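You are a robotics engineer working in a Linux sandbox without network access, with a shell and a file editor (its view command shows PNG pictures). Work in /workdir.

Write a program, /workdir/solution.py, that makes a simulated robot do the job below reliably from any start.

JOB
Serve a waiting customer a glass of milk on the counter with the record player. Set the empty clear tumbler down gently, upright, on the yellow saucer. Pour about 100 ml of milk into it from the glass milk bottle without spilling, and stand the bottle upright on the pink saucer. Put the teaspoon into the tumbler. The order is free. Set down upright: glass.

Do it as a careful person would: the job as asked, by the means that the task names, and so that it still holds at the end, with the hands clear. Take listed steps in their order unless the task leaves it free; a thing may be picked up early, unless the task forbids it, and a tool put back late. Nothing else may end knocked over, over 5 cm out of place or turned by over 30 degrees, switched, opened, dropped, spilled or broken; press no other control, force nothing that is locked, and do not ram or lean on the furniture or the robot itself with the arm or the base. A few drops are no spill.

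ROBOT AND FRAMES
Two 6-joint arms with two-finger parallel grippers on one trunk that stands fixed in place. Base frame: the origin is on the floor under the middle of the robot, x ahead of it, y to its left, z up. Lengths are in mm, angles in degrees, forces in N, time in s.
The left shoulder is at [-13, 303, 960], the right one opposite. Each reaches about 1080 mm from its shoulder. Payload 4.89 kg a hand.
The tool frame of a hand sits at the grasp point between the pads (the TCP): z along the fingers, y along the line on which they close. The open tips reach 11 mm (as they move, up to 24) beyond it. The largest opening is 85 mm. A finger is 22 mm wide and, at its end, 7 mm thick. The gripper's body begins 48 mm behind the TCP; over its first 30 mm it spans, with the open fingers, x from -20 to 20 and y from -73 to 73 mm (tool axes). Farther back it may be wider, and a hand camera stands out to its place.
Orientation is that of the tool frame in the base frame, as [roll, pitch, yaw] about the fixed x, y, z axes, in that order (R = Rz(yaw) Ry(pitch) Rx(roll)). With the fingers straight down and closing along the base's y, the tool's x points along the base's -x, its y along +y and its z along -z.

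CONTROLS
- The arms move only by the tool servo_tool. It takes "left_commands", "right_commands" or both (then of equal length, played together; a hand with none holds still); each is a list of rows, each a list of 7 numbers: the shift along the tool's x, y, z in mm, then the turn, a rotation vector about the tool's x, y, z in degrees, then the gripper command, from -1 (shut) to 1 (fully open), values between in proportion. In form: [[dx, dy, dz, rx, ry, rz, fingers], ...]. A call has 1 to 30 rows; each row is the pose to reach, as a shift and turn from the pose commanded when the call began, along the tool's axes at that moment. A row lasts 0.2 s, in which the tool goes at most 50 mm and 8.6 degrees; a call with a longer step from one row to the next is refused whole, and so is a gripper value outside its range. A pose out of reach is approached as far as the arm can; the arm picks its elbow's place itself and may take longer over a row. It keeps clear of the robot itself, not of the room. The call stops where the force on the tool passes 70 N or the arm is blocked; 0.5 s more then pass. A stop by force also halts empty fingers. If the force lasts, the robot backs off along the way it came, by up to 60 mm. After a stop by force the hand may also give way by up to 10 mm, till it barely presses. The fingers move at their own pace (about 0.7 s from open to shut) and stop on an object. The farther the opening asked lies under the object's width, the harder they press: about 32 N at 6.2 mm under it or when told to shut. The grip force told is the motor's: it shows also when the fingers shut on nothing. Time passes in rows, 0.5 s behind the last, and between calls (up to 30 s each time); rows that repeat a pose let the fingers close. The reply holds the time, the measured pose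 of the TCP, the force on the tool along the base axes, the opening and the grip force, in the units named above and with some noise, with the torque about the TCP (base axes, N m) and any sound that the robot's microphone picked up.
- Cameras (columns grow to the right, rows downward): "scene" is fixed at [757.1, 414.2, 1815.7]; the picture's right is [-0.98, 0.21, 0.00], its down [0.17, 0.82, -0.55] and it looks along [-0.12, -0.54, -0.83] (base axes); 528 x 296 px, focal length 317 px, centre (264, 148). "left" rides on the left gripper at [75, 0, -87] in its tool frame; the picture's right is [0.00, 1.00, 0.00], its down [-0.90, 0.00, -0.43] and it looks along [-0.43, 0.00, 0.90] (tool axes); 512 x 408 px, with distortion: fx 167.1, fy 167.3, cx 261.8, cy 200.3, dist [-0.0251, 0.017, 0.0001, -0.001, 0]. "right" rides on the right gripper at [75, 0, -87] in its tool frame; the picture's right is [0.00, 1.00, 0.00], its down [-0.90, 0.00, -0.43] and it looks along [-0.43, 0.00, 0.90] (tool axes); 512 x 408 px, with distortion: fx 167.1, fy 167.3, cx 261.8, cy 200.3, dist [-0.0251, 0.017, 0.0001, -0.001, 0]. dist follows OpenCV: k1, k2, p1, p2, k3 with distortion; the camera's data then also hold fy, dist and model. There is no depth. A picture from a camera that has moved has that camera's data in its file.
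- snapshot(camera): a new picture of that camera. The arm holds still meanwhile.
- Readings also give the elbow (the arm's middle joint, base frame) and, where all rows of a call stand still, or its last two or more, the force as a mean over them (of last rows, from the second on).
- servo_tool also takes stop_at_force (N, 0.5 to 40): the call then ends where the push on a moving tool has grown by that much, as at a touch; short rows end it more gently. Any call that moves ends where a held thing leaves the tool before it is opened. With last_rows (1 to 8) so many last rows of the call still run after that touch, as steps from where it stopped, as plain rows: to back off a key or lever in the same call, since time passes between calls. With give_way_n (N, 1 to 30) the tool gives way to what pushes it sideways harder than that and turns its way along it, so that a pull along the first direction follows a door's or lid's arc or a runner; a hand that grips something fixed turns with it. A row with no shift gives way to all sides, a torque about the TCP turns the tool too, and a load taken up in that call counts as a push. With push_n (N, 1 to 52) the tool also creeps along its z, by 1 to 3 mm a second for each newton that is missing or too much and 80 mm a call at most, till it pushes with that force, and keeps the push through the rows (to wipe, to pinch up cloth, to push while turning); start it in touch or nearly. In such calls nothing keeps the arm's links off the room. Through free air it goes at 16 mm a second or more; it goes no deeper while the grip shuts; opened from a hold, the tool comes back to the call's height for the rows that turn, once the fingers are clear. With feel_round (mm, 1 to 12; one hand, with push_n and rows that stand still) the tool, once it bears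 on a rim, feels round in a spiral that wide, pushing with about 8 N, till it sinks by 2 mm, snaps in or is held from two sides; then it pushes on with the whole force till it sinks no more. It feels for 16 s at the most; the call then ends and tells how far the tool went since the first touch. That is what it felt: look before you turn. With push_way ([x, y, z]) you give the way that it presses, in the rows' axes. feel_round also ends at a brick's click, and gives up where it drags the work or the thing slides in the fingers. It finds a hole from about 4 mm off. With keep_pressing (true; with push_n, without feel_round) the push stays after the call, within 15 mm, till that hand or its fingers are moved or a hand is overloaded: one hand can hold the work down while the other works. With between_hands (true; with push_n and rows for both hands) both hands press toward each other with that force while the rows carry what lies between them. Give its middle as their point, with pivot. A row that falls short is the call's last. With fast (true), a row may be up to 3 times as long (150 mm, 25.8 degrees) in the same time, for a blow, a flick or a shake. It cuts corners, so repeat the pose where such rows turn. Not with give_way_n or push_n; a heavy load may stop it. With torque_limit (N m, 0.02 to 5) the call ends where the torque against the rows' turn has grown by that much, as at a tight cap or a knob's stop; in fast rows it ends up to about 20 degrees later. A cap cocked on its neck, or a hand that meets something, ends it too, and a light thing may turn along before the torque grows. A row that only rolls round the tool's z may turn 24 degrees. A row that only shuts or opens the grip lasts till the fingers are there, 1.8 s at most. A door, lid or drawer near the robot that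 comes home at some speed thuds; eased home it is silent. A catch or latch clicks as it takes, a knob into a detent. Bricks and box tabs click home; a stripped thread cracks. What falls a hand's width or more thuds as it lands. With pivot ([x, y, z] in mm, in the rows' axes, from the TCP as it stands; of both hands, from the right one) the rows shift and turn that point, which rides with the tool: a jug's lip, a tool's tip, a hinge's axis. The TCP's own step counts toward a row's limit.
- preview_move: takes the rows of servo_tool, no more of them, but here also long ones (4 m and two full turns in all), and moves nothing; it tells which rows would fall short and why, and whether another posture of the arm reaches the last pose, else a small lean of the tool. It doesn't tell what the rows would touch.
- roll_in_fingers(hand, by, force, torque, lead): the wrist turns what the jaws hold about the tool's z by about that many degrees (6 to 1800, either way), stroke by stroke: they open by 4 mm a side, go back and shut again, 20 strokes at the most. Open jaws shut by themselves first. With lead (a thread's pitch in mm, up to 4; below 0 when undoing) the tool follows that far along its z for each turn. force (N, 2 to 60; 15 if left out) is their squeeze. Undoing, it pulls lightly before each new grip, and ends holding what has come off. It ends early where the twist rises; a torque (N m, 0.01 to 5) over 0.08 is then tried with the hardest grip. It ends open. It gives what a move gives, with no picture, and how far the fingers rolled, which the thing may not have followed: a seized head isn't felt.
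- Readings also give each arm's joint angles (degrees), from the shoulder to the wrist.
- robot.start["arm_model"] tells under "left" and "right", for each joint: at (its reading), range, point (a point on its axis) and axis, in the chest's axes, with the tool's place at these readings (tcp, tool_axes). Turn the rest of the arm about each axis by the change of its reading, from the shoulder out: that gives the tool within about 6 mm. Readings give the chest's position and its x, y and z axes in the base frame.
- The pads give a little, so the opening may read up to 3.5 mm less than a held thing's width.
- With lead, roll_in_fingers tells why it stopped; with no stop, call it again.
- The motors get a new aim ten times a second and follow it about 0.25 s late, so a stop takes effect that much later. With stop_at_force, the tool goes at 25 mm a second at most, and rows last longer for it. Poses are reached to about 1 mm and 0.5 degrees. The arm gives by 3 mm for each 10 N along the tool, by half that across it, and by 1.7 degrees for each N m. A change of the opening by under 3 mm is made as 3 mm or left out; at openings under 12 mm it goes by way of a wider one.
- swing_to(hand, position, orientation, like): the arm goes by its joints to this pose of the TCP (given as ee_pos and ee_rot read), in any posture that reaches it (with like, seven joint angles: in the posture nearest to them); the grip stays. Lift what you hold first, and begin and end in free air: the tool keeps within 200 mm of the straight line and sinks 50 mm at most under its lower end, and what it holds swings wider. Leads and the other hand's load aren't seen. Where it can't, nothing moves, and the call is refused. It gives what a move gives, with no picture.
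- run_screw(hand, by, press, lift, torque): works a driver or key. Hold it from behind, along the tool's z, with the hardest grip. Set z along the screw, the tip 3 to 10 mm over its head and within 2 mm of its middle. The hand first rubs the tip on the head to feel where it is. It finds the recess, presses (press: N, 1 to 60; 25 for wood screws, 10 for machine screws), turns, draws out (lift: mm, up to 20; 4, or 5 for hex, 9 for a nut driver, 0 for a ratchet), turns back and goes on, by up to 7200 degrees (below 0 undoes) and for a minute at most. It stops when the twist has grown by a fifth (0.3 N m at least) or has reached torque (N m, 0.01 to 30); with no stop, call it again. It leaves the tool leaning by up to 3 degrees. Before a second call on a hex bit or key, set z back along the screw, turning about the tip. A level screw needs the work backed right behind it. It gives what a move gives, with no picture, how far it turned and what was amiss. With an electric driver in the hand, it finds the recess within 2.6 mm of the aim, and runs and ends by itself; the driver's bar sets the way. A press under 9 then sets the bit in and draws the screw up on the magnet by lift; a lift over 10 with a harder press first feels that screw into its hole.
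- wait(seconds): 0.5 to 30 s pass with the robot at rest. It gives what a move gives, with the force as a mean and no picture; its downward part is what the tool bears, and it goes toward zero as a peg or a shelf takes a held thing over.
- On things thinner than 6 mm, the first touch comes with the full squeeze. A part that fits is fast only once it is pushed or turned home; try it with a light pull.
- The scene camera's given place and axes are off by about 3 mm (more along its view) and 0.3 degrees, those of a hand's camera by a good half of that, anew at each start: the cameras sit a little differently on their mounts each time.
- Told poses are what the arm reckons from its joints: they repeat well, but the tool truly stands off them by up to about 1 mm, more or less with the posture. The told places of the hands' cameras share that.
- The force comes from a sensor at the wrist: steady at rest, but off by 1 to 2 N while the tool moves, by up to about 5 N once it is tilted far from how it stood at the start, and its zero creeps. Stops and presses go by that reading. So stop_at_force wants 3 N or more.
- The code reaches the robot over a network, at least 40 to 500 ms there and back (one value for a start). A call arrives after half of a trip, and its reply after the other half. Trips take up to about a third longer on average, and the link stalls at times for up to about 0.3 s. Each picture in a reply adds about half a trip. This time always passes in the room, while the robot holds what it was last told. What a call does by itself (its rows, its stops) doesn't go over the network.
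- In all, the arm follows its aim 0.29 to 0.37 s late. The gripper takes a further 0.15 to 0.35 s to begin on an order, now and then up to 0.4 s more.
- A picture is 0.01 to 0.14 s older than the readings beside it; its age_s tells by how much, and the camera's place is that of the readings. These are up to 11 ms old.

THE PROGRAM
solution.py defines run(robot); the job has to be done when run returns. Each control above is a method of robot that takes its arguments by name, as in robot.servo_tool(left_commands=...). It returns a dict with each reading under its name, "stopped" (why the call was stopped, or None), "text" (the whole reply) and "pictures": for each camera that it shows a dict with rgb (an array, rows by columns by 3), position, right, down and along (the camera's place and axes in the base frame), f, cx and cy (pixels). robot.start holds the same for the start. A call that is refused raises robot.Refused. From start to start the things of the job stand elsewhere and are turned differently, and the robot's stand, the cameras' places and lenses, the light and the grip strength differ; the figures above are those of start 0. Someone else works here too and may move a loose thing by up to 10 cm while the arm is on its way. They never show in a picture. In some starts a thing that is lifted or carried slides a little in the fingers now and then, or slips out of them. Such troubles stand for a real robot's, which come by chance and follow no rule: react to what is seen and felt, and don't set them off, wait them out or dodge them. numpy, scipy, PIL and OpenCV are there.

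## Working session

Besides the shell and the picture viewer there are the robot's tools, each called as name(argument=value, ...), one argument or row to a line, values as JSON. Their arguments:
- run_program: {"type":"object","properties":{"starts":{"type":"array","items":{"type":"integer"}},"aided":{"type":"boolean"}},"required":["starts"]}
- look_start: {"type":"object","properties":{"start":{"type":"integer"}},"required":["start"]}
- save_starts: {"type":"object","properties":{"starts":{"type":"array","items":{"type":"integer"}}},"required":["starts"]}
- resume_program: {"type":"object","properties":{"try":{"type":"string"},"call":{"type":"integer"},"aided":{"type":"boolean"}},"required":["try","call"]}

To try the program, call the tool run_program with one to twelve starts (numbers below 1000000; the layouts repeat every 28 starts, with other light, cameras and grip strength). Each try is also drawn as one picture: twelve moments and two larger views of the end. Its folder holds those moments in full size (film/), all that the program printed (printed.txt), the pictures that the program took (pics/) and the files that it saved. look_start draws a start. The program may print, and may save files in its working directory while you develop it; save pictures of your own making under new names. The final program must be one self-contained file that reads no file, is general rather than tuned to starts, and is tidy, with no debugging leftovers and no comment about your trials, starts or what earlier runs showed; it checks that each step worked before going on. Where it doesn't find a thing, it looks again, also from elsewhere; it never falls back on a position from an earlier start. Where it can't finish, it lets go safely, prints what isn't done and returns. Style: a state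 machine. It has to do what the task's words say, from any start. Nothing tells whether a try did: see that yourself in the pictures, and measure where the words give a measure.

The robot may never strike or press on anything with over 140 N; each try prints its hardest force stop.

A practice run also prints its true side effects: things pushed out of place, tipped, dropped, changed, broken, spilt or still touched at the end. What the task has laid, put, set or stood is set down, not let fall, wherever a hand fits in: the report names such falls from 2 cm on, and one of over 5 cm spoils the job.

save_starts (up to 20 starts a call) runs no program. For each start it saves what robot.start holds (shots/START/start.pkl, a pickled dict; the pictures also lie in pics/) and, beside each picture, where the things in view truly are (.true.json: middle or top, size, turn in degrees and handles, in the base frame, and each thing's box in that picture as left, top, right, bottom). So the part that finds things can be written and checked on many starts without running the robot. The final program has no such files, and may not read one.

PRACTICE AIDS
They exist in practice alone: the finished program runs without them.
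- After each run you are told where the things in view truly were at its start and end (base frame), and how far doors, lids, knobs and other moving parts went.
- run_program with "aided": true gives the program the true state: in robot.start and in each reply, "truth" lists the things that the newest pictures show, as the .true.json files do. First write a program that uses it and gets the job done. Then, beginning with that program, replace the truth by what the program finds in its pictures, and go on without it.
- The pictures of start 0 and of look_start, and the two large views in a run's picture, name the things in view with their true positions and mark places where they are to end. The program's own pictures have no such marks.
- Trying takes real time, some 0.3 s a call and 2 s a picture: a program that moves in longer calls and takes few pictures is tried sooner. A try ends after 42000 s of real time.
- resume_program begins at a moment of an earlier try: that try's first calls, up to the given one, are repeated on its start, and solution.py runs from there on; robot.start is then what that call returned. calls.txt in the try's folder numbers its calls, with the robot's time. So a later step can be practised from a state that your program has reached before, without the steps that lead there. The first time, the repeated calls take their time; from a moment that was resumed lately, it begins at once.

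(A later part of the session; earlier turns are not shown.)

```bash
cd /workdir/dev; cat src/30_plan.py src/40_drive.py
```

```text
# ---------------------------------------------------------------- planning

Grasp = namedtuple("Grasp", "pose posture opening standoff")
Load = namedtuple("Load", "name p R")    # a held thing's own frame, in the tool frame
WANTED_ROOM = 22.0                       # routes keep this much room where they can
LEAST_ROOM = 4.0
SPOON_OPENING = 28.0


def body_of(name):
    """Balls around a thing that can be carried, in its own frame."""
    if name == "spoon":
        return np.vstack([chain([0, 0, 15], [0, 0, 32], 15, 2), chain([0, 0, 55], [0, 0, 132], 8, 7)])
    (_, foot), (height, lip) = PROFILES[name][0], PROFILES[name][-1]
    heights = np.arange(foot, height - lip + 10, 18)
    core = np.column_stack([0 * heights, 0 * heights, heights, radius_of(name, heights)])
    edges = np.vstack([ring(foot - 5, 10) + 6 * UP, ring(lip - 5, 10) + (height - 6) * UP])
    return np.vstack([core, np.column_stack([edges, np.full(len(edges), 6.0)])])


def posts_of(name, thing):
    """Upright cylinders around a thing where it stands or lies."""
    if name == "spoon":
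        return [[*(thing.p + s * thing.R[:, 2])[:2], 20, TOP, TOP + 15] for s in (18, 52, 86, 120)]
    x, y, z = thing.p
    if name in SAUCERS:
        return [[x, y, SAUCER_RADIUS, TOP, TOP + SAUCER_HEIGHT]]
    if name == "glass":
        return [[x, y, 36, z, z + GLASS_HEIGHT]]
    return [[x, y, 40, z, z + 128], [x, y, 35, z, z + 150], [x, y, 28, z, z + BOTTLE_HEIGHT]]


def holding(name, thing, pose):
    return Load(name, pose.R.T @ (thing.p - pose.p), pose.R.T @ thing.R)


def tool_for(load, thing):
    """The tool pose that puts the held thing at a given pose."""
    R = thing.R @ load.R.T
    return Pose(thing.p - R @ load.p, R)


def thing_at(load, pose):
    return Pose(pose.p + pose.R @ load.p, pose.R @ load.R)


class Space:
    """The room that one arm has, with a given opening and load, among the furniture and things."""

    def __init__(self, counter, things, hand, posture, opening, load=None):
        self.counter, self.things, self.hand, self.posture = counter, things, hand, posture
        self.opening, self.load = opening, load
        self.tool = hand_balls(opening)
        if load:
            self.tool = np.vstack([self.tool, carry(body_of(load.name), load.p, load.R)])
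        posts = [post for name, thing in things.items() for post in posts_of(name, thing)]
        self.posts = np.array(posts + [[0, 0, 0, 0, 0]], float)

    def without(self, *names, load=None):
        """The same space with some things, which are about to be touched, left out."""
        things = {name: thing for name, thing in self.things.items() if name not in names}
        return Space(self.counter, things, self.hand, self.posture, self.opening, load)

    def room(self, poses):
        """The least gap at each pose; far below zero where the arm doesn't reach."""
        p, R = np.array([pose.p for pose in poses]), np.array([pose.R for pose in poses])
        _, reached, arm = solve_arm(self.hand, p, R, self.posture)
        room = np.full(len(poses), -1e3)
        if reached.any():
            balls = np.concatenate([arm[reached], carry(self.tool, p[reached], R[reached])], -2)
            room[reached] = np.minimum(self.counter.gaps(balls), post_gaps(balls, self.posts)).min(-1)
        return room

    def least(self, *stops):
        """The least gap on straight ways through some poses."""
        return self.room([stops[0]] + along(stops, 15, 5)).min()

    def inward(self, pose):
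        return unit((SHOULDER[self.hand] - pose.p) * [1, 1, 0])

    def route(self, start, goal):
        """The stops of a short way with enough room, without the start; None if there is none."""
        start_room, goal_room = self.room([start, goal])
        if goal_room < LEAST_ROOM - 2:
            return None

        def slack(a, b):
            poses = between(a, b, 15, 5)
            places = np.array([pose.p for pose in poses])
            needed = np.minimum(start_room + 0.1 * np.linalg.norm(places - start.p, axis=1),
                                goal_room + 0.1 * np.linalg.norm(places - goal.p, axis=1))
            return (self.room(poses) - np.minimum(needed - 2, WANTED_ROOM)).min()

        def exits(pose):
            ways = [UP * 0] + [self.inward(pose) * d for d in (60, 150, 280)]
            ways += [-unit(pose.R[:, 2] * [1, 1, 0] + 1e-6) * d for d in (70, 150)]
            stops = [shifted(pose, way + UP * h) for way in ways for h in (0, 50, 110, 180)]
            return [(stop, slack(pose, stop) if i else 0.0) for i, stop in enumerate(stops)]

        def length(option):
            stops = [start, option[0][0], option[1][0], goal]
            return sum(np.linalg.norm(b.p - a.p) for a, b in zip(stops, stops[1:]))

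        if slack(start, goal) >= 0:
            return [goal]
        best_slack, best = -0.6 * WANTED_ROOM, None
        arrivals = exits(goal)
        for (a, leaving), (b, arriving) in sorted(((a, b) for a in exits(start) for b in arrivals), key=length):
            if min(leaving, arriving) > best_slack:
                spare = min(leaving, arriving, slack(a, b))
                if spare > best_slack and self.least(start, a, b, goal) > min(start_room, LEAST_ROOM) - 2:
                    best_slack, best = spare, [a, b, goal]
                if best_slack >= 0:
                    break
        return best


def ranked(options):
    """Of (room, cost, option) triples the options with enough room, the best first."""
    usable = [(min(room, WANTED_ROOM) - cost, i, option)
              for i, (room, cost, option) in enumerate(options) if room >= LEAST_ROOM]
    return [option for _, _, option in sorted(usable, reverse=True)]


def yaws_toward(point, spread=60):
    """Tool yaws for reaching a point with the right arm, each with a cost for how awkward it is."""
    straight = bearing(point - SHOULDER["right"])
    return [(straight + off, abs(off + 8) / 12) for off in np.arange(-spread, spread + 1, 5)]


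def lifted(pose, by=28.0):
    """The pose raised, and drawn in a little so that a stretched arm can follow."""
    return shifted(pose, by * (UP + 0.3 * unit((SHOULDER["right"] - pose.p) * [1, 1, 0])))


def grasps_on(name, counter, things, posture, opening, standoff, choices, least=LEAST_ROOM):
    """Ranked grasps on a standing thing; choices are (pitch, height, short of the axis, cost)."""
    space = Space(counter, things, "right", posture, opening).without(name)
    foot, options = things[name].p, []
    for yaw, awkward in yaws_toward(foot):
        for pitch, height, short, cost in choices:
            R = aim(yaw, pitch, 0 if posture == WRIST_UNDER else 180)
            pose = Pose(foot + height * UP - short * heading(yaw), R)
            room = space.least(backed(pose, standoff), pose, lifted(pose))
            if room >= least:
                options.append((room, awkward + cost, Grasp(pose, posture, opening, standoff)))
    return ranked(options)


def glass_grasps(counter, things, least=LEAST_ROOM):
    choices = [(pitch, 71, 0, abs(pitch - 50) / 10) for pitch in (35, 43, 50, 60, 72)]
    return grasps_on("glass", counter, things, WRIST_UNDER, FULL_OPENING, 80, choices, least)


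def body_grasps(counter, things, least=LEAST_ROOM):
    """Level grasps round the bottle's body, fit for pouring."""
    choices = [(10, 88, 3, 0), (0, 88, 2, 1), (0, 100, 2, 2), (10, 100, 3, 1), (18, 102, 4, 3)]
    return grasps_on("bottle", counter, things, WRIST_OVER, FULL_OPENING, 70, choices, least)


def neck_grasps(counter, things):
    """Grasps by the neck, which reach farther and over other things, fit only for carrying."""
    choices = [(pitch, 164, short, abs(pitch - 35) / 10 + short / 2)
               for pitch in (15, 25, 35, 45) for short in (-2, 4, 9)]
    return (grasps_on("bottle", counter, things, WRIST_UNDER, 74.0, 60, choices, WANTED_ROOM / 2)
            or grasps_on("bottle", counter, things, WRIST_UNDER, 61.0, 60, choices))


def spoon_grasps(counter, things):
    """Ranked grasps from above near the handle's end, with the bowl on the camera's side."""
    space = Space(counter, things, "right", WRIST_UNDER, SPOON_OPENING).without("spoon")
    spoon, options = things["spoon"], []
    for from_end in (26, 20, 32):
        place = at(spoon.p + (SPOON_LENGTH - from_end) * spoon.R[:, 2], TOP + finger_tips(SPOON_OPENING))
        for twist in (0, -5, 5, -10, 10, -15, 15):
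            pose = Pose(place, aim(bearing(spoon.R[:, 2]) + twist, 90))
            room = space.least(backed(pose, 80), backed(pose, 12))
            options.append((room, abs(twist) / 2 + abs(from_end - 26) / 2,
                            Grasp(pose, WRIST_UNDER, SPOON_OPENING, 80)))
    return ranked(options)


def set_downs(space, pose, foot, support):
    """Ranked tool poses that stand the load upright with its foot at a point on a support."""
    load, options = space.load, []
    held = thing_at(load, pose)
    upright = Rotation.align_vectors([UP], [held.R[:, 2]])[0].as_matrix() @ held.R
    facing = bearing((upright @ load.R.T)[:, 2])
    empty = Space(space.counter, space.things, "right", space.posture, FULL_OPENING)
    for yaw, awkward in yaws_toward(foot):
        goal = tool_for(load, Pose(foot, turn(UP, yaw - facing) @ upright))
        room = min(empty.least(backed(goal, 80), goal),
                   space.without(support, load=load).least(shifted(goal, 30 * UP), shifted(goal, 45 * UP)))
        options.append((room, awkward, goal))
    return ranked(options)


Pour = namedtuple("Pour", "yaw side")    # the way the fingers point; +1 tips to their left, -1 right
POUR_TILTS = np.arange(0, 101, 5.0)


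def pour_pose(load, glass, pour, tilt):
    """The tool pose with the bottle tilted, its lip over the glass and its neck clear of the rim."""
    way = heading(pour.yaw + 90 * pour.side)
    forward = unit(load.R[2] * [1, 1, 0])
    upright = turn(UP, pour.yaw - bearing(forward))
    R = turn(np.cross(UP, way), tilt) @ upright
    lip = BOTTLE_HEIGHT * UP + radius_of("bottle", BOTTLE_HEIGHT) * (upright.T @ way)
    short = np.interp(tilt, [0, 35, 60], [70, 30, -6])
    above = np.interp(tilt, [0, 35, 60, 70, 80, 90], [130, 100, 46, 32, 22, 15])
    return tool_for(load, Pose(glass.p + (GLASS_HEIGHT + above) * UP - short * way - R @ lip, R))


def pours(space, glass):
    """Ranked ways to tip the held bottle over the glass."""
    others, arm_only = space.without("glass", load=space.load), space.without()
    options = []
    for yaw, awkward in yaws_toward(glass.p):
        for side in (1, -1):
            poses = [pour_pose(space.load, glass, Pour(yaw, side), tilt) for tilt in POUR_TILTS]
            room = min(others.room(poses).min(), arm_only.room(poses).min())
            options.append((room, awkward + (side < 0), Pour(yaw, side)))
    return ranked(options)


def level_viewpoints(space, glass, pour):
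    """Ranked poses with the bottle upright, from which the camera sees the glass beside it."""
    upright, options = pour_pose(space.load, glass, pour, 0), []
    for back in (100, 130, 70):
        for aside in (80, 60, 40):
            for rise in (-10, 10, 40, 70):
                pose = shifted(upright, rise * UP - back * heading(pour.yaw)
                               - aside * heading(pour.yaw + 90 * pour.side))
                options.append((space.least(pose, upright), (rise + abs(back - 100) - aside) / 8, pose))
    return ranked(options)


def spoon_insertions(space, glass):
    """Ranked tool poses that stand the held spoon, leaning, on the bottom of the glass."""
    options = []
    empty = Space(space.counter, space.things, "right", space.posture, 30.0)
    for yaw, awkward in yaws_toward(glass.p):
        for lean in (20, 25, 30):
            R = aim(yaw, lean)
            tip = glass.p + GLASS_FLOOR * UP - 0.6 * lean * heading(yaw)
            goal = Pose(tip - R @ space.load.p, R)
            room = empty.least(backed(goal, 60), goal, shifted(goal, 110 * UP))
            options.append((room + 6, awkward + abs(lean - 22) / 3, goal))
    return ranked(options)


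def spoon_viewpoints(space, goal):
    """Ranked poses short of an insertion, from which the camera sees the whole glass."""
    forward, over = unit(goal.R[:, 2] * [1, 1, 0]), shifted(goal, 115 * UP)
    poses = [(shifted(goal, rise * UP - back * forward), (rise + abs(back - 110)) / 8)
             for back in (110, 85, 140) for rise in (40, 70, 100)]
    return ranked([(space.least(pose, Pose(at(pose.p, over.p[2]), goal.R), over), cost, pose)
                   for pose, cost in poses])


def free_air(counter, posture):
    """A pose well clear of the furniture, where the right wrist may change its posture."""
    yaw = bearing(counter.to_base([415, 0, 0]) - SHOULDER["right"])
    R = aim(yaw - 20, 40) if posture == WRIST_UNDER else aim(yaw - 20, 15, 180)
    wrist = SHOULDER["right"] + 370 * heading(yaw - 8) + (350 if posture == WRIST_UNDER else 290) * UP
    return Pose(wrist + TOOL * R[:, 2], R)


def survey_poses(counter):
    """Poses above all loose things from which the right camera sees the free part of the counter."""
    return [Pose(counter.to_base([x, y, z]), aim(counter.yaw + yaw, pitch))
            for x, y, z, yaw, pitch in [(60, -400, 1190, 10, 68), (265, -330, 1160, 12, 55),
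                                        (255, -150, 1160, -5, 55), (70, -90, 1190, 15, 68)]]


def unwound(pose):
    """The upright hand at the same place, turned to the middle of the wrist's range."""
    roll = solve_arm("right", *pose, WRIST_UNDER)[0][5]
    return Pose(pose.p, turn(UP, roll) @ pose.R)


# ---------------------------------------------------------------- driving the robot

class Setback(Exception):
    """A step didn't work as planned; the message says how."""


class Hand:
    """One arm with its gripper and its latest readings."""

    def __init__(self, robot, name):
        self.robot, self.name, self.reply = robot, name, robot.start
        self.command = 1.0
        self.camera_shift = np.zeros(3)

    def reading(self, key):
        return self.reply[f"{self.name}_{key}"]

    @property
    def pose(self):
        return Pose(np.array(self.reading("ee_pos"), float),
                    Rotation.from_euler("xyz", self.reading("ee_rot"), degrees=True).as_matrix())

    @property
    def posture(self):
        return WRIST_UNDER if self.reading("joint angles")[5] > 0 else WRIST_OVER

    @property
    def opening(self):
        return float(self.reading("grip_width"))

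    def balls(self, own_camera=False):
        """Balls around the whole arm; its own camera doesn't hide anything from itself."""
        tool = hand_balls(self.opening)[:-2 if own_camera else None]
        return np.vstack([carry(tool, *self.pose), solve_arm(self.name, *self.pose, self.posture)[2]])

    def play(self, poses, origin=None, **options):
        """One call through poses that count from origin; returns why it stopped, if it did."""
        origin = origin or self.pose
        rows = [[*(origin.R.T @ (p - origin.p)).tolist(),
                 *Rotation.from_matrix(origin.R.T @ R).as_rotvec(degrees=True).tolist(), self.command]
                for p, R in poses]
        self.reply = self.robot.servo_tool(**{f"{self.name}_commands": rows}, **options)
        return self.reply["stopped"]

    def move(self, *stops, step=36.0, swing=7.0):
        """Go straight from stop to stop."""
        poses = along([self.pose, *stops], step, swing)
        for first in range(0, len(poses), 29):
            stopped = self.play(poses[first:first + 29] + [poses[first:first + 29][-1]])
            if stopped:
                raise Setback(f"a move was stopped: {stopped}")
        if np.linalg.norm(self.pose.p - stops[-1].p) > 8:
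            raise Setback("the arm fell short of its aim")

    def feel_toward(self, goal, force, step=2.0):
        """Go slowly toward a pose; tells whether something was touched on the way."""
        poses = between(self.pose, goal, step, 2.0)
        return any(self.play(poses[first:first + 30], stop_at_force=force)
                   for first in range(0, len(poses), 30))

    def set_opening(self, width):
        self.command = float(np.clip(2 * width / FULL_OPENING - 1, -1, 1))
        self.play([self.pose])

    def swing(self, goal, posture):
        joints = solve_arm(self.name, *goal, posture)[0]
        self.reply = self.robot.swing_to(
            hand=self.name, position=goal.p.tolist(), like=np.insert(joints, 2, 0).tolist(),
            orientation=Rotation.from_matrix(goal.R).as_euler("xyz", degrees=True).tolist())
        if self.reply["stopped"] or self.posture != posture:
            raise Setback("the wrist didn't change its posture")

    def weigh(self, seconds):
        """The mean downward force on the resting tool."""
        self.reply = self.robot.wait(seconds=seconds)
        return -float(self.reading("mean force")[2])
```

```bash
cd /workdir/dev; cat src/50_job.py; cat logwrap.py aid.py
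```

```text
# ---------------------------------------------------------------- the job

WANTED_ML, TOLERANCE_ML = 100.0, 7.0
POUR_STEP_ML, NEWTONS_PER_ML = 25.0, 0.0101
GRIP_WIDTHS = {"glass": (64, 75), "bottle": (73, 83), "neck": (44, 62), "spoon": (1.0, 18)}
PARKING = Pose(np.array([400.0, 390.0, 1270.0]), aim(-45, 50))
MOST_SETBACKS = 10


class Job:
    """The state machine. Each state is a method that returns the next state, or None at the end."""

    def __init__(self, robot):
        self.robot = robot
        self.right, self.left = Hand(robot, "right"), Hand(robot, "left")
        self.counter = None
        self.things = {}             # what stands or lies on the counter, by name
        self.load = None             # what the right hand holds
        self.grip = None             # by what it holds it: a key of GRIP_WIDTHS
        self.milk = 0.0              # ml in the glass
        self.in_bottle = 520.0       # ml that the bottle holds at the most
        self.spoon_in = False
        self.setbacks = 0

    def run(self):
        state = self.find_room
        while state:
            try:
                state = state()
            except (Setback, self.robot.Refused) as setback:
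                print(f"{state.__name__}: {setback}")
                self.setbacks += 1
                state = (None if state == self.give_up
                         else self.recover if self.setbacks < MOST_SETBACKS else self.give_up)
        left_over = self.not_done()
        print("Not done: " + "; ".join(left_over) if left_over else f"Served, with {self.milk:.0f} ml of milk.")

    # ------------------------------------------------------------ what is known

    def stands_on(self, name, saucer):
        return (name in self.things and saucer in self.things
                and apart(self.things[name].p, self.things[saucer].p) < 16)

    def poured(self):
        return self.milk > WANTED_ML - TOLERANCE_ML

    def not_done(self):
        steps = [(self.stands_on("glass", "yellow saucer"), "the tumbler isn't on the yellow saucer"),
                 (self.poured(), f"only {self.milk:.0f} ml of milk are poured"),
                 (self.stands_on("bottle", "pink saucer"), "the bottle isn't on the pink saucer"),
                 (self.spoon_in, "the teaspoon isn't in the tumbler")]
        return [text for done, text in steps if not done]

    def space(self):
        return Space(self.counter, self.things, "right", self.right.posture, self.right.opening, self.load)

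    # ------------------------------------------------------------ looking

    def view(self, camera, picture):
        blockers = [hand.balls(own_camera=hand.name == camera) for hand in (self.right, self.left)]
        if self.counter:
            blockers.append(self.counter.blockers())
        for hand in (self.right, self.left):
            if hand.name == camera:
                picture = {**picture, "position": picture["position"] + hand.pose.R @ hand.camera_shift}
        return View(picture, np.vstack(blockers))

    def look(self, *cameras):
        return [self.view(camera, self.robot.snapshot(camera=camera)["pictures"][camera])
                for camera in cameras]

    def locate(self, name, views, near=None):
        raise NotImplementedError

    def find_again(self, name, views):
        """Update a thing's place from new pictures; returns how far it was off."""
        before = self.things[name]
        found = self.locate(name, views, before)
        if found is None:
            raise Setback(f"the {name} isn't where it was")
        self.things[name] = found
        return max(apart(found.p, before.p), apart(*(t.p + SPOON_LENGTH * t.R[:, 2] for t in (found, before))))

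    # ------------------------------------------------------------ moving

    def travel(self, goal):
        route = self.space().route(self.right.pose, goal)
        if route is None:
            raise Setback("there is no free way")
        self.right.move(*route, step=30.0 if self.load else 42.0)
        self.check_grip()

    def first_reachable(self, options, pose_of=lambda option: option):
        space = self.space()
        for option in options[:8]:
            if space.route(self.right.pose, pose_of(option)):
                return option
        raise Setback("there is no room for the hand")

    def take_posture(self, posture):
        if self.right.posture != posture:
            self.travel(free_air(self.counter, self.right.posture))
            self.right.swing(free_air(self.counter, posture), posture)

    def check_grip(self):
        if self.load:
            least, most = GRIP_WIDTHS[self.grip]
            if not least < self.right.opening < most:
                raise Setback(f"the {self.load.name} isn't in the hand")

    def check_load(self, views):
        """See how the load sits in the fingers now; returns how far it has slid."""
        self.check_grip()
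        before, self.load = self.load, self.locate_load(views[0])
        return float(np.linalg.norm(self.load.p - before.p))

    def line_up(self, name, plan):
        """Bring the open hand before a thing and look at it; returns the grasp that fits what is seen."""
        for _ in range(4):
            grasps = plan(self.counter, self.things)
            if not grasps:
                raise Setback(f"there is no room to grasp the {name}")
            self.take_posture(grasps[0].posture)
            self.right.set_opening(grasps[0].opening)
            if name == "spoon":
                self.hover(grasps[0].pose)
                grasp = grasps[0]
            else:
                grasp = self.first_reachable(grasps, lambda g: backed(g.pose, g.standoff))
            self.travel(backed(grasp.pose, grasp.standoff))
            relation = holding(name, self.things[name], grasp.pose)
            for _ in range(3):
                off = self.find_again(name, self.look("right"))
                if off > 12:
                    break
                grasp = grasp._replace(pose=tool_for(relation, self.things[name]))
                if off < 1.5:
                    return grasp
                self.right.move(backed(grasp.pose, grasp.standoff))
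        raise Setback(f"the {name} doesn't stay in one place")

    def hover(self, pose):
        """Go high over a place with the fingers down, and turn the wrist there."""
        high = Pose(at(pose.p, TOP + 225), pose.R)
        self.travel(unwound(high))
        self.right.move(high)

    def grasp_and_lift(self, name, grip):
        self.right.set_opening(0)
        self.load, self.grip = holding(name, self.things.pop(name), self.right.pose), grip
        self.check_grip()
        self.right.move(lifted(self.right.pose), step=8.0)
        self.check_load(self.look("right"))

    def lower_until_touch(self, lowest, force):
        """Lower the hand until it is stopped twice at one height; tells whether it was."""
        for attempt in range(4):
            height = self.right.pose.p[2]
            if not self.right.feel_toward(lowest, force, step=1.6):
                return False
            self.check_grip()
            if attempt and height - self.right.pose.p[2] < 1.2:
                return True
        return False

    def put_down(self, goal):
        """Stand the load where the tool pose goal would, let go and draw back."""
        if not self.lower_until_touch(shifted(goal, -12 * UP), 4.0):
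            raise Setback(f"the {self.load.name} found nothing to stand on")
        name, foot = self.load.name, thing_at(self.load, goal).p
        self.right.set_opening(FULL_OPENING if self.grip != "neck" else 74.0)
        self.things[name], self.load = standing(foot, foot[2]), None
        self.right.move(backed(self.right.pose, 75), step=15.0)
        self.find_again(name, self.look("right"))

    def put_on(self, saucer):
        for _ in range(4):
            foot = at(self.things[saucer].p, TOP + SEATS[self.load.name])
            goal = self.first_reachable(set_downs(self.space(), self.right.pose, foot, saucer),
                                        lambda pose: shifted(pose, 42 * UP))
            self.travel(shifted(goal, 42 * UP))
            views = self.look("right", "left", "scene")
            if max(self.check_load(views), self.find_again(saucer, views)) < 3:
                return self.put_down(goal)
        raise Setback(f"the {saucer} doesn't stay in one place")

    def tip(self, pour, wanted=None):
        """Tip the bottle in steps, and right it again once the wanted ml have run out.

        While it is unknown at which tilt the milk starts, the tipping ends when a steady flow
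        is felt. The force reading jumps with each move, so the flow is felt between moves.
        """
        hand, glass = self.right, self.things["glass"]

        def pose(tilt):
            return pour_pose(self.load, glass, pour, tilt)

        tilt = tilt_keeping(self.in_bottle)
        hand.move(*[pose(t) for t in np.linspace(0, tilt - 3, 17)], step=25.0, swing=6.0)
        self.check_load(self.look("right"))
        hand.move(pose(tilt), swing=1.0)
        rest, felt = max(0.0, self.in_bottle - wanted) if wanted else 0.0, 0.0
        while self.in_bottle > rest and (wanted or felt < 10):
            self.in_bottle = max(rest, self.in_bottle - POUR_STEP_ML)
            before, tilt = tilt, tilt_keeping(self.in_bottle)
            if hand.play([pose((before + tilt) / 2), pose(tilt)], origin=pose(before)):
                raise Setback("the bottle was stopped while pouring")
            weights = [hand.weigh(0.7) / NEWTONS_PER_ML for _ in range(3)]
            felt = max(0.0, felt + weights[0] - weights[-1] - 2.5)
            if felt > 2: print("tip", round(tilt, 1), round(self.in_bottle), np.round(weights), round(felt, 1))
        hand.weigh(2.0)
        hand.move(pose(tilt - 6), pose(tilt - 12), swing=6.0)
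        hand.weigh(1.5)
        hand.move(*[pose(t) for t in np.linspace(tilt - 12, 0, 17)], step=25.0, swing=6.0)
        self.check_grip()

    # ------------------------------------------------------------ states

    def find_room(self):
        for hand in (self.right, self.left):
            hand.camera_shift = camera_shift(self.view(hand.name, self.robot.start["pictures"][hand.name]), hand.pose)
        views = [self.view(camera, picture) for camera, picture in self.robot.start["pictures"].items()]
        self.counter = self.locate("counter", views)
        if self.counter is None:
            raise Setback("the counter isn't found")
        self.left.move(PARKING)
        return self.survey

    def survey(self):
        self.take_posture(WRIST_UNDER)
        self.right.set_opening(FULL_OPENING)
        views = []
        for pose in survey_poses(self.counter):
            self.travel(pose)
            views += self.look("right")
        views += self.look("left", "scene")
        self.things = {}
        for name in (*SAUCERS, "bottle", "glass") + (() if self.spoon_in else ("spoon",)):
            found = self.locate(name, views)
            if found is None:
                raise Setback(f"the {name} isn't found")
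            self.things[name] = found
        return self.choose

    def choose(self):
        if not self.stands_on("glass", "yellow saucer"):
            bottle_in_way = (not self.stands_on("bottle", "pink saucer")
                             and not glass_grasps(self.counter, self.things, WANTED_ROOM / 2))
            return self.take_bottle if bottle_in_way else self.take_glass
        if not (self.poured() and self.stands_on("bottle", "pink saucer")):
            return self.take_bottle
        return self.finish if self.spoon_in else self.take_spoon

    def take_glass(self):
        grasp = self.line_up("glass", glass_grasps)
        self.right.move(grasp.pose, step=14.0)
        self.grasp_and_lift("glass", "glass")
        return self.place_glass

    def place_glass(self):
        self.put_on("yellow saucer")
        return self.choose

    def take_bottle(self):
        on_saucer = self.stands_on("bottle", "pink saucer")
        to_pour = self.stands_on("glass", "yellow saucer") and not self.poured()
        by_body = to_pour and (on_saucer or body_grasps(self.counter, self.things, WANTED_ROOM / 2))
        grasp = self.line_up("bottle", body_grasps if by_body else neck_grasps)
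        self.right.move(grasp.pose, step=10.0)
        self.grasp_and_lift("bottle", "bottle" if by_body else "neck")
        return self.pour if by_body else self.place_bottle

    def pour(self):
        for _ in range(4):
            space, glass = self.space(), self.things["glass"]
            plans = [(pour, poses[0]) for pour in pours(space, glass)[:8]
                     for poses in [level_viewpoints(space, glass, pour)] if poses]
            pour, viewpoint = self.first_reachable(plans, lambda plan: plan[1])
            self.travel(viewpoint)
            views = self.look("right")
            if max(self.check_load(views), self.find_again("glass", views[:1])) < 10:
                break
        else:
            raise Setback("the glass doesn't stay in one place")
        while not self.poured() and self.in_bottle > 0:
            wanted = WANTED_ML - self.milk if self.milk > 15 else None
            self.tip(pour, wanted)
            self.right.move(viewpoint, step=25.0)
            self.milk = self.measure(views[0], self.look("right")[0], self.milk + (wanted or 60))
        return self.place_bottle

    def place_bottle(self):
        self.put_on("pink saucer")
        return self.choose

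    def take_spoon(self):
        grasp = self.line_up("spoon", spoon_grasps)
        self.right.move(backed(grasp.pose, 18), step=14.0)
        if not self.right.feel_toward(backed(grasp.pose, -6), 4.0):
            raise Setback("the fingers didn't reach the counter")
        self.grasp_and_lift("spoon", "spoon")
        return self.place_spoon

    def place_spoon(self):
        high = Pose(at(self.right.pose.p, TOP + 225), self.right.pose.R)
        self.right.move(high, unwound(high), step=30.0)
        self.check_grip()
        space, before = self.space(), self.things["glass"]
        plans = [(goal, poses[0]) for goal in spoon_insertions(space, before)[:8]
                 for poses in [spoon_viewpoints(space, goal)] if poses]
        goal, viewpoint = self.first_reachable(plans, lambda plan: plan[1])
        self.travel(viewpoint)
        self.find_again("glass", self.look("right"))
        goal = shifted(goal, self.things["glass"].p - before.p)
        over = shifted(goal, 115 * UP)
        self.right.move(Pose(at(viewpoint.p, over.p[2]), goal.R), over, step=25.0)
        self.check_grip()
        print("spoon touch", self.right.feel_toward(shifted(goal, -6 * UP), 3.0, step=4.0), self.right.pose.p - goal.p)
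        self.look("right")
        self.right.set_opening(30.0)
        self.load, self.spoon_in = None, True
        self.right.move(backed(self.right.pose, 70), step=14.0)
        self.look("right", "left")
        return self.choose

    def recover(self):
        return None

    def give_up(self):
        return None

    def finish(self):
        self.travel(free_air(self.counter, self.right.posture))
        return None


def run(robot):
    Job(robot).run()


# ======== development wrapper
import pickle,inspect
class Logged:
    def __init__(s,robot):
        s._r=robot; s.start=robot.start; s.Refused=robot.Refused; s.log=[('start',{},robot.start)]; s.job=None; s.last={}; s.rel=None
    def __getattr__(s,n):
        f=getattr(s._r,n)
        def g(**kw):
            r=f(**kw); s.log.append((n,kw,r)); s.watch(r); return r
        return g
    def watch(s,r):
        if 'right_ee_pos' not in r: return
        st=[f.function for f in inspect.stack()[2:8] if f.function not in('g','play','move','run','<genexpr>','<listcomp>')]
        snd=[l for l in r['text'].split('\n') if 'sound' in l or 'hear' in l]
        if snd: print('  SOUND',len(s.log)-1,snd,st)
        if 'truth' not in r: return
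        held=s.job.load.name if s.job and s.job.load else None
        if not held: s.rel=None
        for t in r['truth']:
            nm={'glass':'glass','milk bottle':'bottle','teaspoon':'spoon','saucer':'saucer'}.get(t['name'])
            if not nm: continue
            c=np.array(t['centre'],float)
            if nm=='saucer': nm+=str(min([k[6:] for k in s.last if k[:6]=='saucer' and np.linalg.norm(s.last[k]-c)<110] or [len([k for k in s.last if k[:6]=='saucer'])],key=lambda k:np.linalg.norm(s.last.get('saucer%s'%k,c)-c)))
            if nm==held:
                R=Rotation.from_euler('xyz',r['right_ee_rot'],degrees=True).as_matrix(); q=R.T@(c-r['right_ee_pos'])
                th=thing_at(s.job.load,Pose(np.array(r['right_ee_pos']),R)); dt=t['tilt']-np.degrees(np.arccos(np.clip(th.R[2,2],-1,1))) if nm!='spoon' else 0
                if s.rel is None or np.linalg.norm(q-s.rel[0])>2.5 or abs(dt-s.rel[1])>2.5: print('  INHAND',len(s.log)-1,r['clock'],nm,q.round(1),round(dt,1),r['right_grip_width'],st); s.rel=(q,dt)
            elif nm in s.last and np.linalg.norm(s.last[nm]-c)>3: print('  MOVED',len(s.log)-1,r['clock'],nm,s.last[nm],c,t['tilt'],r['right_ee_pos'],st)
            s.last[nm]=c
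    def note(s,tag,data=None): s.log.append(('note',{'tag':tag},data))
    def save(s): pickle.dump(s.log,open('log.pkl','wb'))

OFF={2:(50,0),3:(0,-50),4:(50,0),6:(0,50),11:(0,50),12:(50,-50),16:(0,-50),19:(50,0),21:(0,-50),22:(0,-50),23:(0,50),24:(0,-50),26:(50,-50),27:(50,0)}
class Aided(Job):
    def look(s,*cams):
        s.robot.note('look',dict(state=[f.function for f in __import__('inspect').stack()[1:6]],things={k:tuple(v) for k,v in s.things.items()},load=tuple(s.load) if s.load else None,right=s.right.reply,left=s.left.reply))
        return Job.look(s,*cams)
    def locate(s,name,views,near=None):
        if name=='counter':
            c=find_counter(views) or find_counter(views[1:]) or find_counter(views[:1])
            if abs(c.yaw)>20: o=turn(UP,-45)@[560,370,0]; return Counter(o[0],o[1],-45)
            return Counter(560+50*round((c.origin[0]-560)/50),70+50*round((c.origin[1]-70)/50),0)
        for n,k,r in s.robot.log[::-1]:
            if n in ('snapshot','start'):
                th=[t for t in r['truth'] if t['name']=={'glass':'glass','bottle':'milk bottle','spoon':'teaspoon'}.get(name,'saucer')]
                if name in SAUCERS:
                    if near is not None: th=[t for t in th if apart(t['centre'],near.p)<110]; th.sort(key=lambda t:apart(t['centre'],near.p))
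                    elif len(th)<2: continue
                    else: th.sort(key=lambda t:s.counter.to_own(t['centre'])[1]*(1 if name[0]=='y' else -1))
                if th:
                    t=th[0]
                    if t.get('tilt',0)>15: print('TILTED',t); return None
                    return lying(t['centre'],t['yaw']+180) if name=='spoon' else standing(t['centre'],t['foot_top_z'][0])
    def locate_load(s,view):
        r=[r for n,k,r in s.robot.log if n=='snapshot'][-1]; nm=s.load.name
        t=[t for t in r['truth'] if t['name']=={'glass':'glass','bottle':'milk bottle','spoon':'teaspoon'}[nm]]
        if not t: return s.load
        h={'glass':45,'bottle':87.5,'spoon':70}[nm]; th=thing_at(s.load,s.right.pose); d=s.right.pose.R.T@(t[0]['centre']-th.p-h*th.R[:,2])
        return s.load._replace(p=s.load.p+d*[1,0,1]) if np.linalg.norm(d)>3 and nm!='spoon' else s.load
    def measure(s,a,b,guess): print('guess',guess); return guess
def run(robot):
    robot=Logged(robot)
    robot.job=Aided(robot)
    try: robot.job.run()
    finally: robot.save()
```

```bash
cd /workdir/dev; cat data.py; echo -----; cat t12.py; echo -----; cat t16.py; echo -----; cat t17.py; echo ----; cat t_near.py; echo ----; cat t_survey.py; echo; cat base.py
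```

```text
import pickle,glob,os,re,sys,time
for f in sorted(glob.glob('/workdir/dev/src/*.py')): exec(open(f).read())
OFF={2:(50,0),3:(0,-50),4:(50,0),6:(0,50),11:(0,50),12:(50,-50),16:(0,-50),19:(50,0),21:(0,-50),22:(0,-50),23:(0,50),24:(0,-50),26:(50,-50),27:(50,0)}
def true_counter(s):
    s%=28
    if s==20: o=turn(UP,-45)@[560,370,0]; return Counter(o[0],o[1],-45)
    a=OFF.get(s,(0,0)); return Counter(560+a[0],70+a[1],0)
class Fake:
    Refused=RuntimeError
    def __init__(s,st): s.start=st
NAMES={'glass':'glass','milk bottle':'bottle','teaspoon':'spoon'}
def runs(pat='*'):
    return [os.path.basename(os.path.dirname(p)).replace('start','') for p in sorted(glob.glob(f'/workdir/runs/{pat}/log.pkl')) if int(os.path.basename(os.path.dirname(p))[:3])>=6]
class Look:
    def job(s):
        j=Job(Fake(s.start)); j.right.reply=s.note['right']; j.left.reply=s.note['left']; j.counter=s.counter
        j.things={k:Pose(*v) for k,v in s.note['things'].items()}; j.load=Load(*s.note['load']) if s.note['load'] else None
        j.right.camera_shift,j.left.camera_shift=s.shifts
        return j
    def views(s):
        j=s.job(); return [j.view(c,p) for c,p in s.pics]
    def pose(s,n):
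        t=s.truth.get(n)
        if t is None: return None
        return lying(t['centre'],t['yaw']+180) if n=='spoon' else standing(t['centre'],t['foot_top_z'][0])
def looks(run):
    log=pickle.load(open(f'/workdir/runs/{run.replace("_","_start")}/log.pkl','rb')); s=int(run.split('_')[1]); c=true_counter(s); out=[]; tr={}
    j=Job(Fake(log[0][2])); shifts=[camera_shift(j.view(h.name,log[0][2]['pictures'][h.name]),h.pose) for h in (j.right,j.left)]
    for i,(n,k,r) in enumerate(log):
        if n=='note':
            if k['tag']!='look': continue
            L=Look(); L.run=run; L.i=i+1; L.note=r; L.state=[x for x in r['state'] if x not in('run','look','<module>')]; L.pics=[]; L.counter=c; L.start=log[0][2]; L.truth=tr; L.shifts=shifts; out.append(L); continue
        for t in r.get('truth',[]):
            if t['name'] in NAMES: tr={**tr,NAMES[t['name']]:t}
            if t['name']=='saucer':
                near=[x for x in SAUCERS if x in tr and apart(tr[x]['centre'],t['centre'])<110]; near.sort(key=lambda x:apart(tr[x]['centre'],t['centre']))
                tr={**tr,(near[0] if near else 'pink saucer' if c.to_own(t['centre'])[1]>-50 else 'yellow saucer'):t}
        if n=='snapshot' and out: out[-1].pics.append((k['camera'],r['pictures'][k['camera']])); out[-1].truth=tr
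    return out
def survey(run):
    ls=looks(run); o=[]
    for l in ls:
        if l.state[0]!='survey': break
        o.append(l)
    return [v for l in o for v in l.views()],o[-1]
def vis(v,sc=1.0):
    im=np.clip(v.rgb[:,:,::-1]*(160/np.percentile(v.rgb,80)),0,255).astype(np.uint8)
    return cv2.resize(im,None,fx=sc,fy=sc,interpolation=cv2.INTER_CUBIC)
def dots(im,v,P,col,sc=1.0):
    for u in (v.project(np.reshape(P,(-1,3)))[0]+.5)*sc-.5:
        if 0<=u[0]<im.shape[1]-1 and 0<=u[1]<im.shape[0]-1: im[int(round(u[1])),int(round(u[0]))]=col
def sheet(ims,n,path='/workdir/dev/a.png'):
    h=max(i.shape[0] for i in ims); w=max(i.shape[1] for i in ims)
    ims=[np.pad(i,((0,h-i.shape[0]),(0,w-i.shape[1]),(0,0))) for i in ims]
    while len(ims)%n: ims.append(ims[0]*0)
    cv2.imwrite(path,np.vstack([np.hstack(ims[i:i+n]) for i in range(0,len(ims),n)]))
def label(im,t): cv2.putText(im,t,(4,14),0,0.45,(0,255,0),1); return im
-----
from data import *
np.set_printoptions(precision=1,suppress=True,linewidth=200)
def held_like(name,view,feet,axes):
    sh=Outline(name,view,feet,axes)
    if name=='glass':
        curves=[*sh.sides(5,80,12),sh.near_arc(91,15,1.3),sh.far_arc(91,15,1.5),sh.far_arc(6,11,1.7),sh.near_arc(2.7,11)]
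        return sum(lines(view,c) for c in curves)+0.15*bluer(view,sh.near_arc(0,11))
    outer=[*sh.sides(95,117,6),*sh.sides(122,158,12),*sh.sides(161,174,6)]; inner=[*sh.sides(122,158,12,3.5),*sh.sides(161,174,6,3.3)]
    n,f=sh.near_arc(176,15,0.5),sh.far_arc(176.3,15,1)
    return (sum(w*lines(view,c) for w,c in zip([.6,.6,1.2,1.2,1,1,.3,.3,.5,.5,1,1],outer+inner+[n,f]))+0.1*sum(bluer(view,c) for c in outer[2:])+0.4*np.maximum(bluer(view,f),-bluer(view,n)))
def fit(name,view,load,pose):
    def loads(m):
        R=Rotation.from_rotvec(np.radians(np.c_[0*m[:,2],m[:,2],m[:,3]] if m.shape[1]>3 else m[:,2:3]*[0,1,0])).as_matrix()
        ax=load.R[:,2]; out=np.cross(ax,[0,1,0]); out=out*np.sign(out[2])
        return np.einsum('nij,nj->ni',R,load.p-m[:,:1]*ax+m[:,1:2]*out),R@load.R
    def score(m):
        p,R=loads(m); return held_like(name,view,pose.p+p@pose.R.T,R[:,:,2]@pose.R.T)-0.06*np.log1p((m[:,1]/2.5)**2)-0.04*np.log1p((m[:,2]/3)**2)-0.015*np.log1p((m[:,0]/3)**2)
    s0=climb(score,[0,0,0],[.5,.5,.5],2)[1]
    m,s=best_of(score,combinations(np.arange(-6,50,1.5),np.arange(-12,17,2.),np.arange(-15,15.1,1.5)),[.75,1,.75],6)
    p,R=loads(m[None]); return Load(name,p[0],R[0]),m,s,s0
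ims=[]
for run in (sys.argv[1:] or runs()[1:]):
    ls=looks(run); base=None
    for l in ls:
        j=l.job()
        if not j.load or j.load.name=='spoon': base=None; continue
        nm=j.load.name
        if base is None or base.name!=nm: base=j.load
        v=l.views()[0]; P=j.right.pose; t=time.time(); ld,m,s,s0=fit(nm,v,base,P); t=time.time()-t
        th=thing_at(ld,P); h={'glass':45,'bottle':87.5}[nm]; tr=l.truth[nm]
        if nm=='bottle' or np.abs(m).max()>2.5: print(run.ljust(7),'%3d'%l.i,l.state[0][:8].ljust(8),nm.ljust(6),'m',m,'err',P.R.T@(th.p+h*th.R[:,2]-tr['centre']),'tilt %.1f/%s'%(np.degrees(np.arccos(th.R[2,2])),tr['tilt']),'s %.2f s0 %.2f  %.1fs'%(s,s0,t),flush=True)
-----
from data import *
np.set_printoptions(precision=1,suppress=True,linewidth=200)
@per_view
def milk_slope(view):
    m=np.log(blur(cv2.medianBlur(view.rgb,5),0.8)+12)@np.float32([-.5,0,1]); slope=np.dstack(np.gradient(m)[::-1]); size=np.linalg.norm(slope,axis=-1)
    return slope/(size+0.004+blur(size,2.5))[...,None]
def surf(f,name,view,feet,levels,inset):
    sh=Outline(name,view,feet,UP); px,ac,vi=trace(view,sh.points(np.linspace(-3.05,3.05,32),levels[:,None],inset))
    return ((sample(f(view),px)*ac).sum(-1)*vi).sum(1)/np.maximum(vi.sum(1),20)
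def vol(name,h,floor,wall): return np.pi*(h-floor)*(radius_of(name,(h+floor)/2)-wall)**2/1000
for run in runs()[1:]:
    log=pickle.load(open(f'/workdir/runs/{run.replace("_","_start")}/log.pkl','rb')); prev=None
    for l in looks(run):
        if not(l.state[:2] in(['line_up','take_bottle'],['grasp_and_lift','take_bottle']) or l.state[0]=='pour'): continue
        v=l.views()[0]; g=np.array(l.truth['bottle']['centre'])-87.5*UP; H=np.arange(8,116,0.5); o=[]
        for f in(blue_slope,milk_slope):
            S=surf(f,'bottle',v,np.tile(g,(len(H),1)),H,2.8); h=H[S.argmax()]; o.append('ml %3.0f s %.2f/%.2f'%(vol('bottle',h,5,2.5),S.max(),S[abs(H-h)>10].max()))
        if l.state[0]=='pour':
            H=np.arange(8,66,0.5); gl=l.pose('glass').p; S=sum(surf(f,'glass',v,np.tile(gl,(len(H),1)),H,1.5) for f in(blue_slope,milk_slope))/2; o.append('glass %.0f %.2f'%(vol('glass',H[S.argmax()],6,2),S.max()))
            if prev:
                ld=Load(*l.note['load']); T=max(np.degrees(np.arccos((Rotation.from_euler('xyz',r['right_ee_rot'],degrees=True).as_matrix()@ld.R)[2,2])) for n,k,r in log[prev:l.i] if n=='wait'); o.append('tilt %.1f kept %.0f'%(T,kept_at(T)))
            prev=l.i
        print(run.ljust(7),'%3d'%l.i,l.state[0][:7].ljust(7),*o,sep=' | ')
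-----
from data import *
np.set_printoptions(precision=1,suppress=True,linewidth=200)
ims=[]
for run in ['007_0','008_14','008_2','008_20','008_3']:
    ls=[l for l in looks(run) if l.state[0]=='place_spoon']
    l=ls[-1]; t=l.truth['spoon']; g=l.pose('glass').p; j=l.job()
    print(run,np.array(t['centre'])-g,{k:v for k,v in t.items() if k not in('name','centre','box')},bearing(j.right.pose.R[:,2]))
    v=l.views()[0]; u=v.project(g+70*UP)[0]
    ims.append(label(cv2.resize(cv2.getRectSubPix(vis(v),(150,200),tuple(map(float,u))),None,fx=2.5,fy=2.5,interpolation=cv2.INTER_CUBIC),run))
for run in ['007_0','008_14','008_2','008_20','008_3']:
    ls=[l for l in looks(run) if l.state[0]=='place_spoon']
    l=ls[0]; v=l.views()[0]; j=l.job(); th=thing_at(j.load,j.right.pose); a=np.linspace(0,6.28,40)
    im=vis(v,2); dots(im,v,th.p+np.c_[0*a,14*np.sin(a),22.5-22.5*np.cos(a)]@th.R.T,(0,0,255),2); print(j.load.p,j.load.R[:,2])
    ims.append(im[:500,340:715].copy())
sheet(ims,5)
----
from data import *
np.set_printoptions(precision=1,suppress=True,linewidth=200)
def cases(l):
    s=l.state
    if s[0]=='line_up': return [s[1][5:]]
    if s[0]=='put_on': return ['yellow saucer' if l.note['load'][0]=='glass' else 'pink saucer']
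    if s[0]=='put_down': return [s[2][6:]]
    if s[0] in('pour','place_spoon'): return ['glass']
    return []
for run in (sys.argv[1:] or runs()):
    for l in looks(run):
        for name in cases(l):
            j=l.job(); views=l.views(); tr=l.pose(name); t=time.time()
            if l.state[0]!='put_on': views=views[:1]
            near=j.things[name].p
            if name=='spoon': p,s=find_spoon(views,l.counter,near+70*j.things[name].R[:,2]); s2=(bearing(p.R[:,2])-bearing(tr.R[:,2])+180)%360-180
            else:
                p,s=find_round(name,views,l.counter,j.things,near)
                s2=find_round(name,views,l.counter,{**j.things,('glass' if name=='bottle' else 'bottle'):tr},near)[1] if name not in SAUCERS else 0
            R=j.right.pose.R; f=np.cross(R[:,1],UP); f*=np.sign(f@(tr.p-views[0].eye)); d=p.p-tr.p
            print(run.ljust(7),'%3d'%l.i,l.state[0].ljust(11),name.ljust(13),'lat %5.1f far %5.1f  %.2f / %.2f'%(d@R[:,1],d@unit(f),s,s2),'%.1fs'%(time.time()-t),flush=True)
----
from data import *
np.set_printoptions(precision=1,suppress=True,linewidth=200)
for run in (sys.argv[1:] or runs()):
    views,l=survey(run); c=l.counter; th={}; o=[run.ljust(7)]; t=time.time()
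    for name in (*SAUCERS,'bottle','glass'):
        p,s=find_round(name,views,c,th); th[name]=p; tr=l.pose(name)
        q,s2=find_round(name,views,c,{**th,('glass' if name=='bottle' else 'bottle'):tr},None) if name not in SAUCERS else (0,0)
        o.append('%s %s %.2f/%.2f'%(name[0],(p.p-tr.p)[:2],s,s2))
    p,s=find_spoon(views,c); tr=l.pose('spoon')
    o.append('s %s %.0f %.2f'%((p.p-tr.p)[:2],(bearing(p.R[:,2])-bearing(tr.R[:,2])+180)%360-180,s))
    print(*o,'%.1fs'%(time.time()-t),sep=' | ',flush=True)

import numpy as np, cv2, pickle
from scipy.spatial.transform import Rotation
UP=np.array([0,0,1.])
def unit(v): v=np.asarray(v,float); return v/np.linalg.norm(v,axis=-1,keepdims=True)
def rot(axis,deg): return Rotation.from_rotvec(unit(axis)*np.radians(deg)).as_matrix()
def aim(yaw,pitch,roll=0):
    """tool axes: z along yaw, pitched down; roll 0 = camera under, 180 = camera on top"""
    return rot(UP,yaw)@rot([0,1,0],90+pitch)@rot(UP,roll)
UPPER,FORE,SIDE,WRIST,TOOL=425.,392.2,133.8,100.,242.1
LIM=np.array([[-170,170],[-95,112],[2,164],[-66,273],[-170,170],[-175,175]],float)
def ik(hand,p,R,flip):
    s=1 if hand=='right' else -1
    B=np.array([60,-420.*s,960]); z=R[...,2]
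    w=p-TOOL*z-B
    th=np.arctan2(w[...,1],w[...,0])-np.arcsin(np.clip(s*SIDE/np.hypot(w[...,0],w[...,1]),-1,1))
    u=np.stack([np.cos(th),np.sin(th),0*th],-1); n=np.cross(UP,u)
    j6=flip*np.arccos(np.clip(s*(n*z).sum(-1),-1,1))
    phi=np.arctan2(flip*(z*u).sum(-1),flip*z[...,2])-np.pi/2
    a=np.sin(phi)[...,None]*u+np.cos(phi)[...,None]*UP
    w1=w-WRIST*a; r,h=(w1*u).sum(-1),w1[...,2]
    c=(r*r+h*h-UPPER**2-FORE**2)/(2*UPPER*FORE)
    j4=np.arccos(np.clip(c,-1,1))
    j2=np.arctan2(r,h)-np.arctan2(FORE*np.sin(j4),UPPER+FORE*np.cos(j4))
    j5=(np.degrees(j2+j4-phi)+90+76.5)%360-76.5
    j7=s*np.arctan2((np.cross(-a,R[...,0])*z).sum(-1),(-a*R[...,0]).sum(-1))
    return np.stack([np.degrees(s*th),np.degrees(j2),np.degrees(j4),j5,np.degrees(j6),np.degrees(j7)],-1)
def seven(q): return [float(v) for v in np.insert(q,2,0)]
class Bot:
    def __init__(s,robot):
        s.r=robot; s.last=robot.start; s.grip={'left':1.,'right':1.}; s.log=[]
    def pose(s,h): return np.array(s.last[h+'_ee_pos'],float),Rotation.from_euler('xyz',s.last[h+'_ee_rot'],degrees=True).as_matrix()
    def keep(s,r):
        s.last=r
        if r['stopped']: print('STOPPED',r['stopped'])
        return r
    def rows(s,h,poses,**kw):
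        for i in range(0,len(poses),30):
            p0,R0=s.pose(h)
            rows=[[*map(float,R0.T@(p-p0)),*map(float,np.degrees(Rotation.from_matrix(R0.T@R).as_rotvec())),s.grip[h]] for p,R in poses[i:i+30]]
            r=s.keep(s.r.servo_tool(**{h+'_commands':rows},**kw))
            if r['stopped']: break
        return r
    def move(s,h,p,R=None,step=40,turn=7,**kw):
        p0,R0=s.pose(h); R=R0 if R is None else R; p=np.array(p,float)
        rv=Rotation.from_matrix(R0.T@R).as_rotvec()
        n=int(max(1,np.ceil(np.linalg.norm(p-p0)/step),np.ceil(np.degrees(np.linalg.norm(rv))/turn)))
        return s.rows(h,[(p0+(p-p0)*t,R0@Rotation.from_rotvec(rv*t).as_matrix()) for t in np.arange(1,n+1)/n],**kw)
    def fingers(s,h,g):
        s.grip[h]=float(g); return s.keep(s.r.servo_tool(**{h+'_commands':[[0,0,0,0,0,0,float(g)]]}))
    def swing(s,h,p,R,flip):
        q=ik(h,np.array(p,float),R,flip)
        return s.keep(s.r.swing_to(hand=h,position=[float(v) for v in p],orientation=[float(v) for v in Rotation.from_matrix(R).as_euler('xyz',degrees=True)],like=seven(q)))
    def snap(s,cam,tag=''):
        r=s.r.snapshot(camera=cam); s.log.append((tag,cam,r,s.last)); return r['pictures'][cam]
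    def save(s,name='log.pkl'): pickle.dump(s.log,open(name,'wb'))
```

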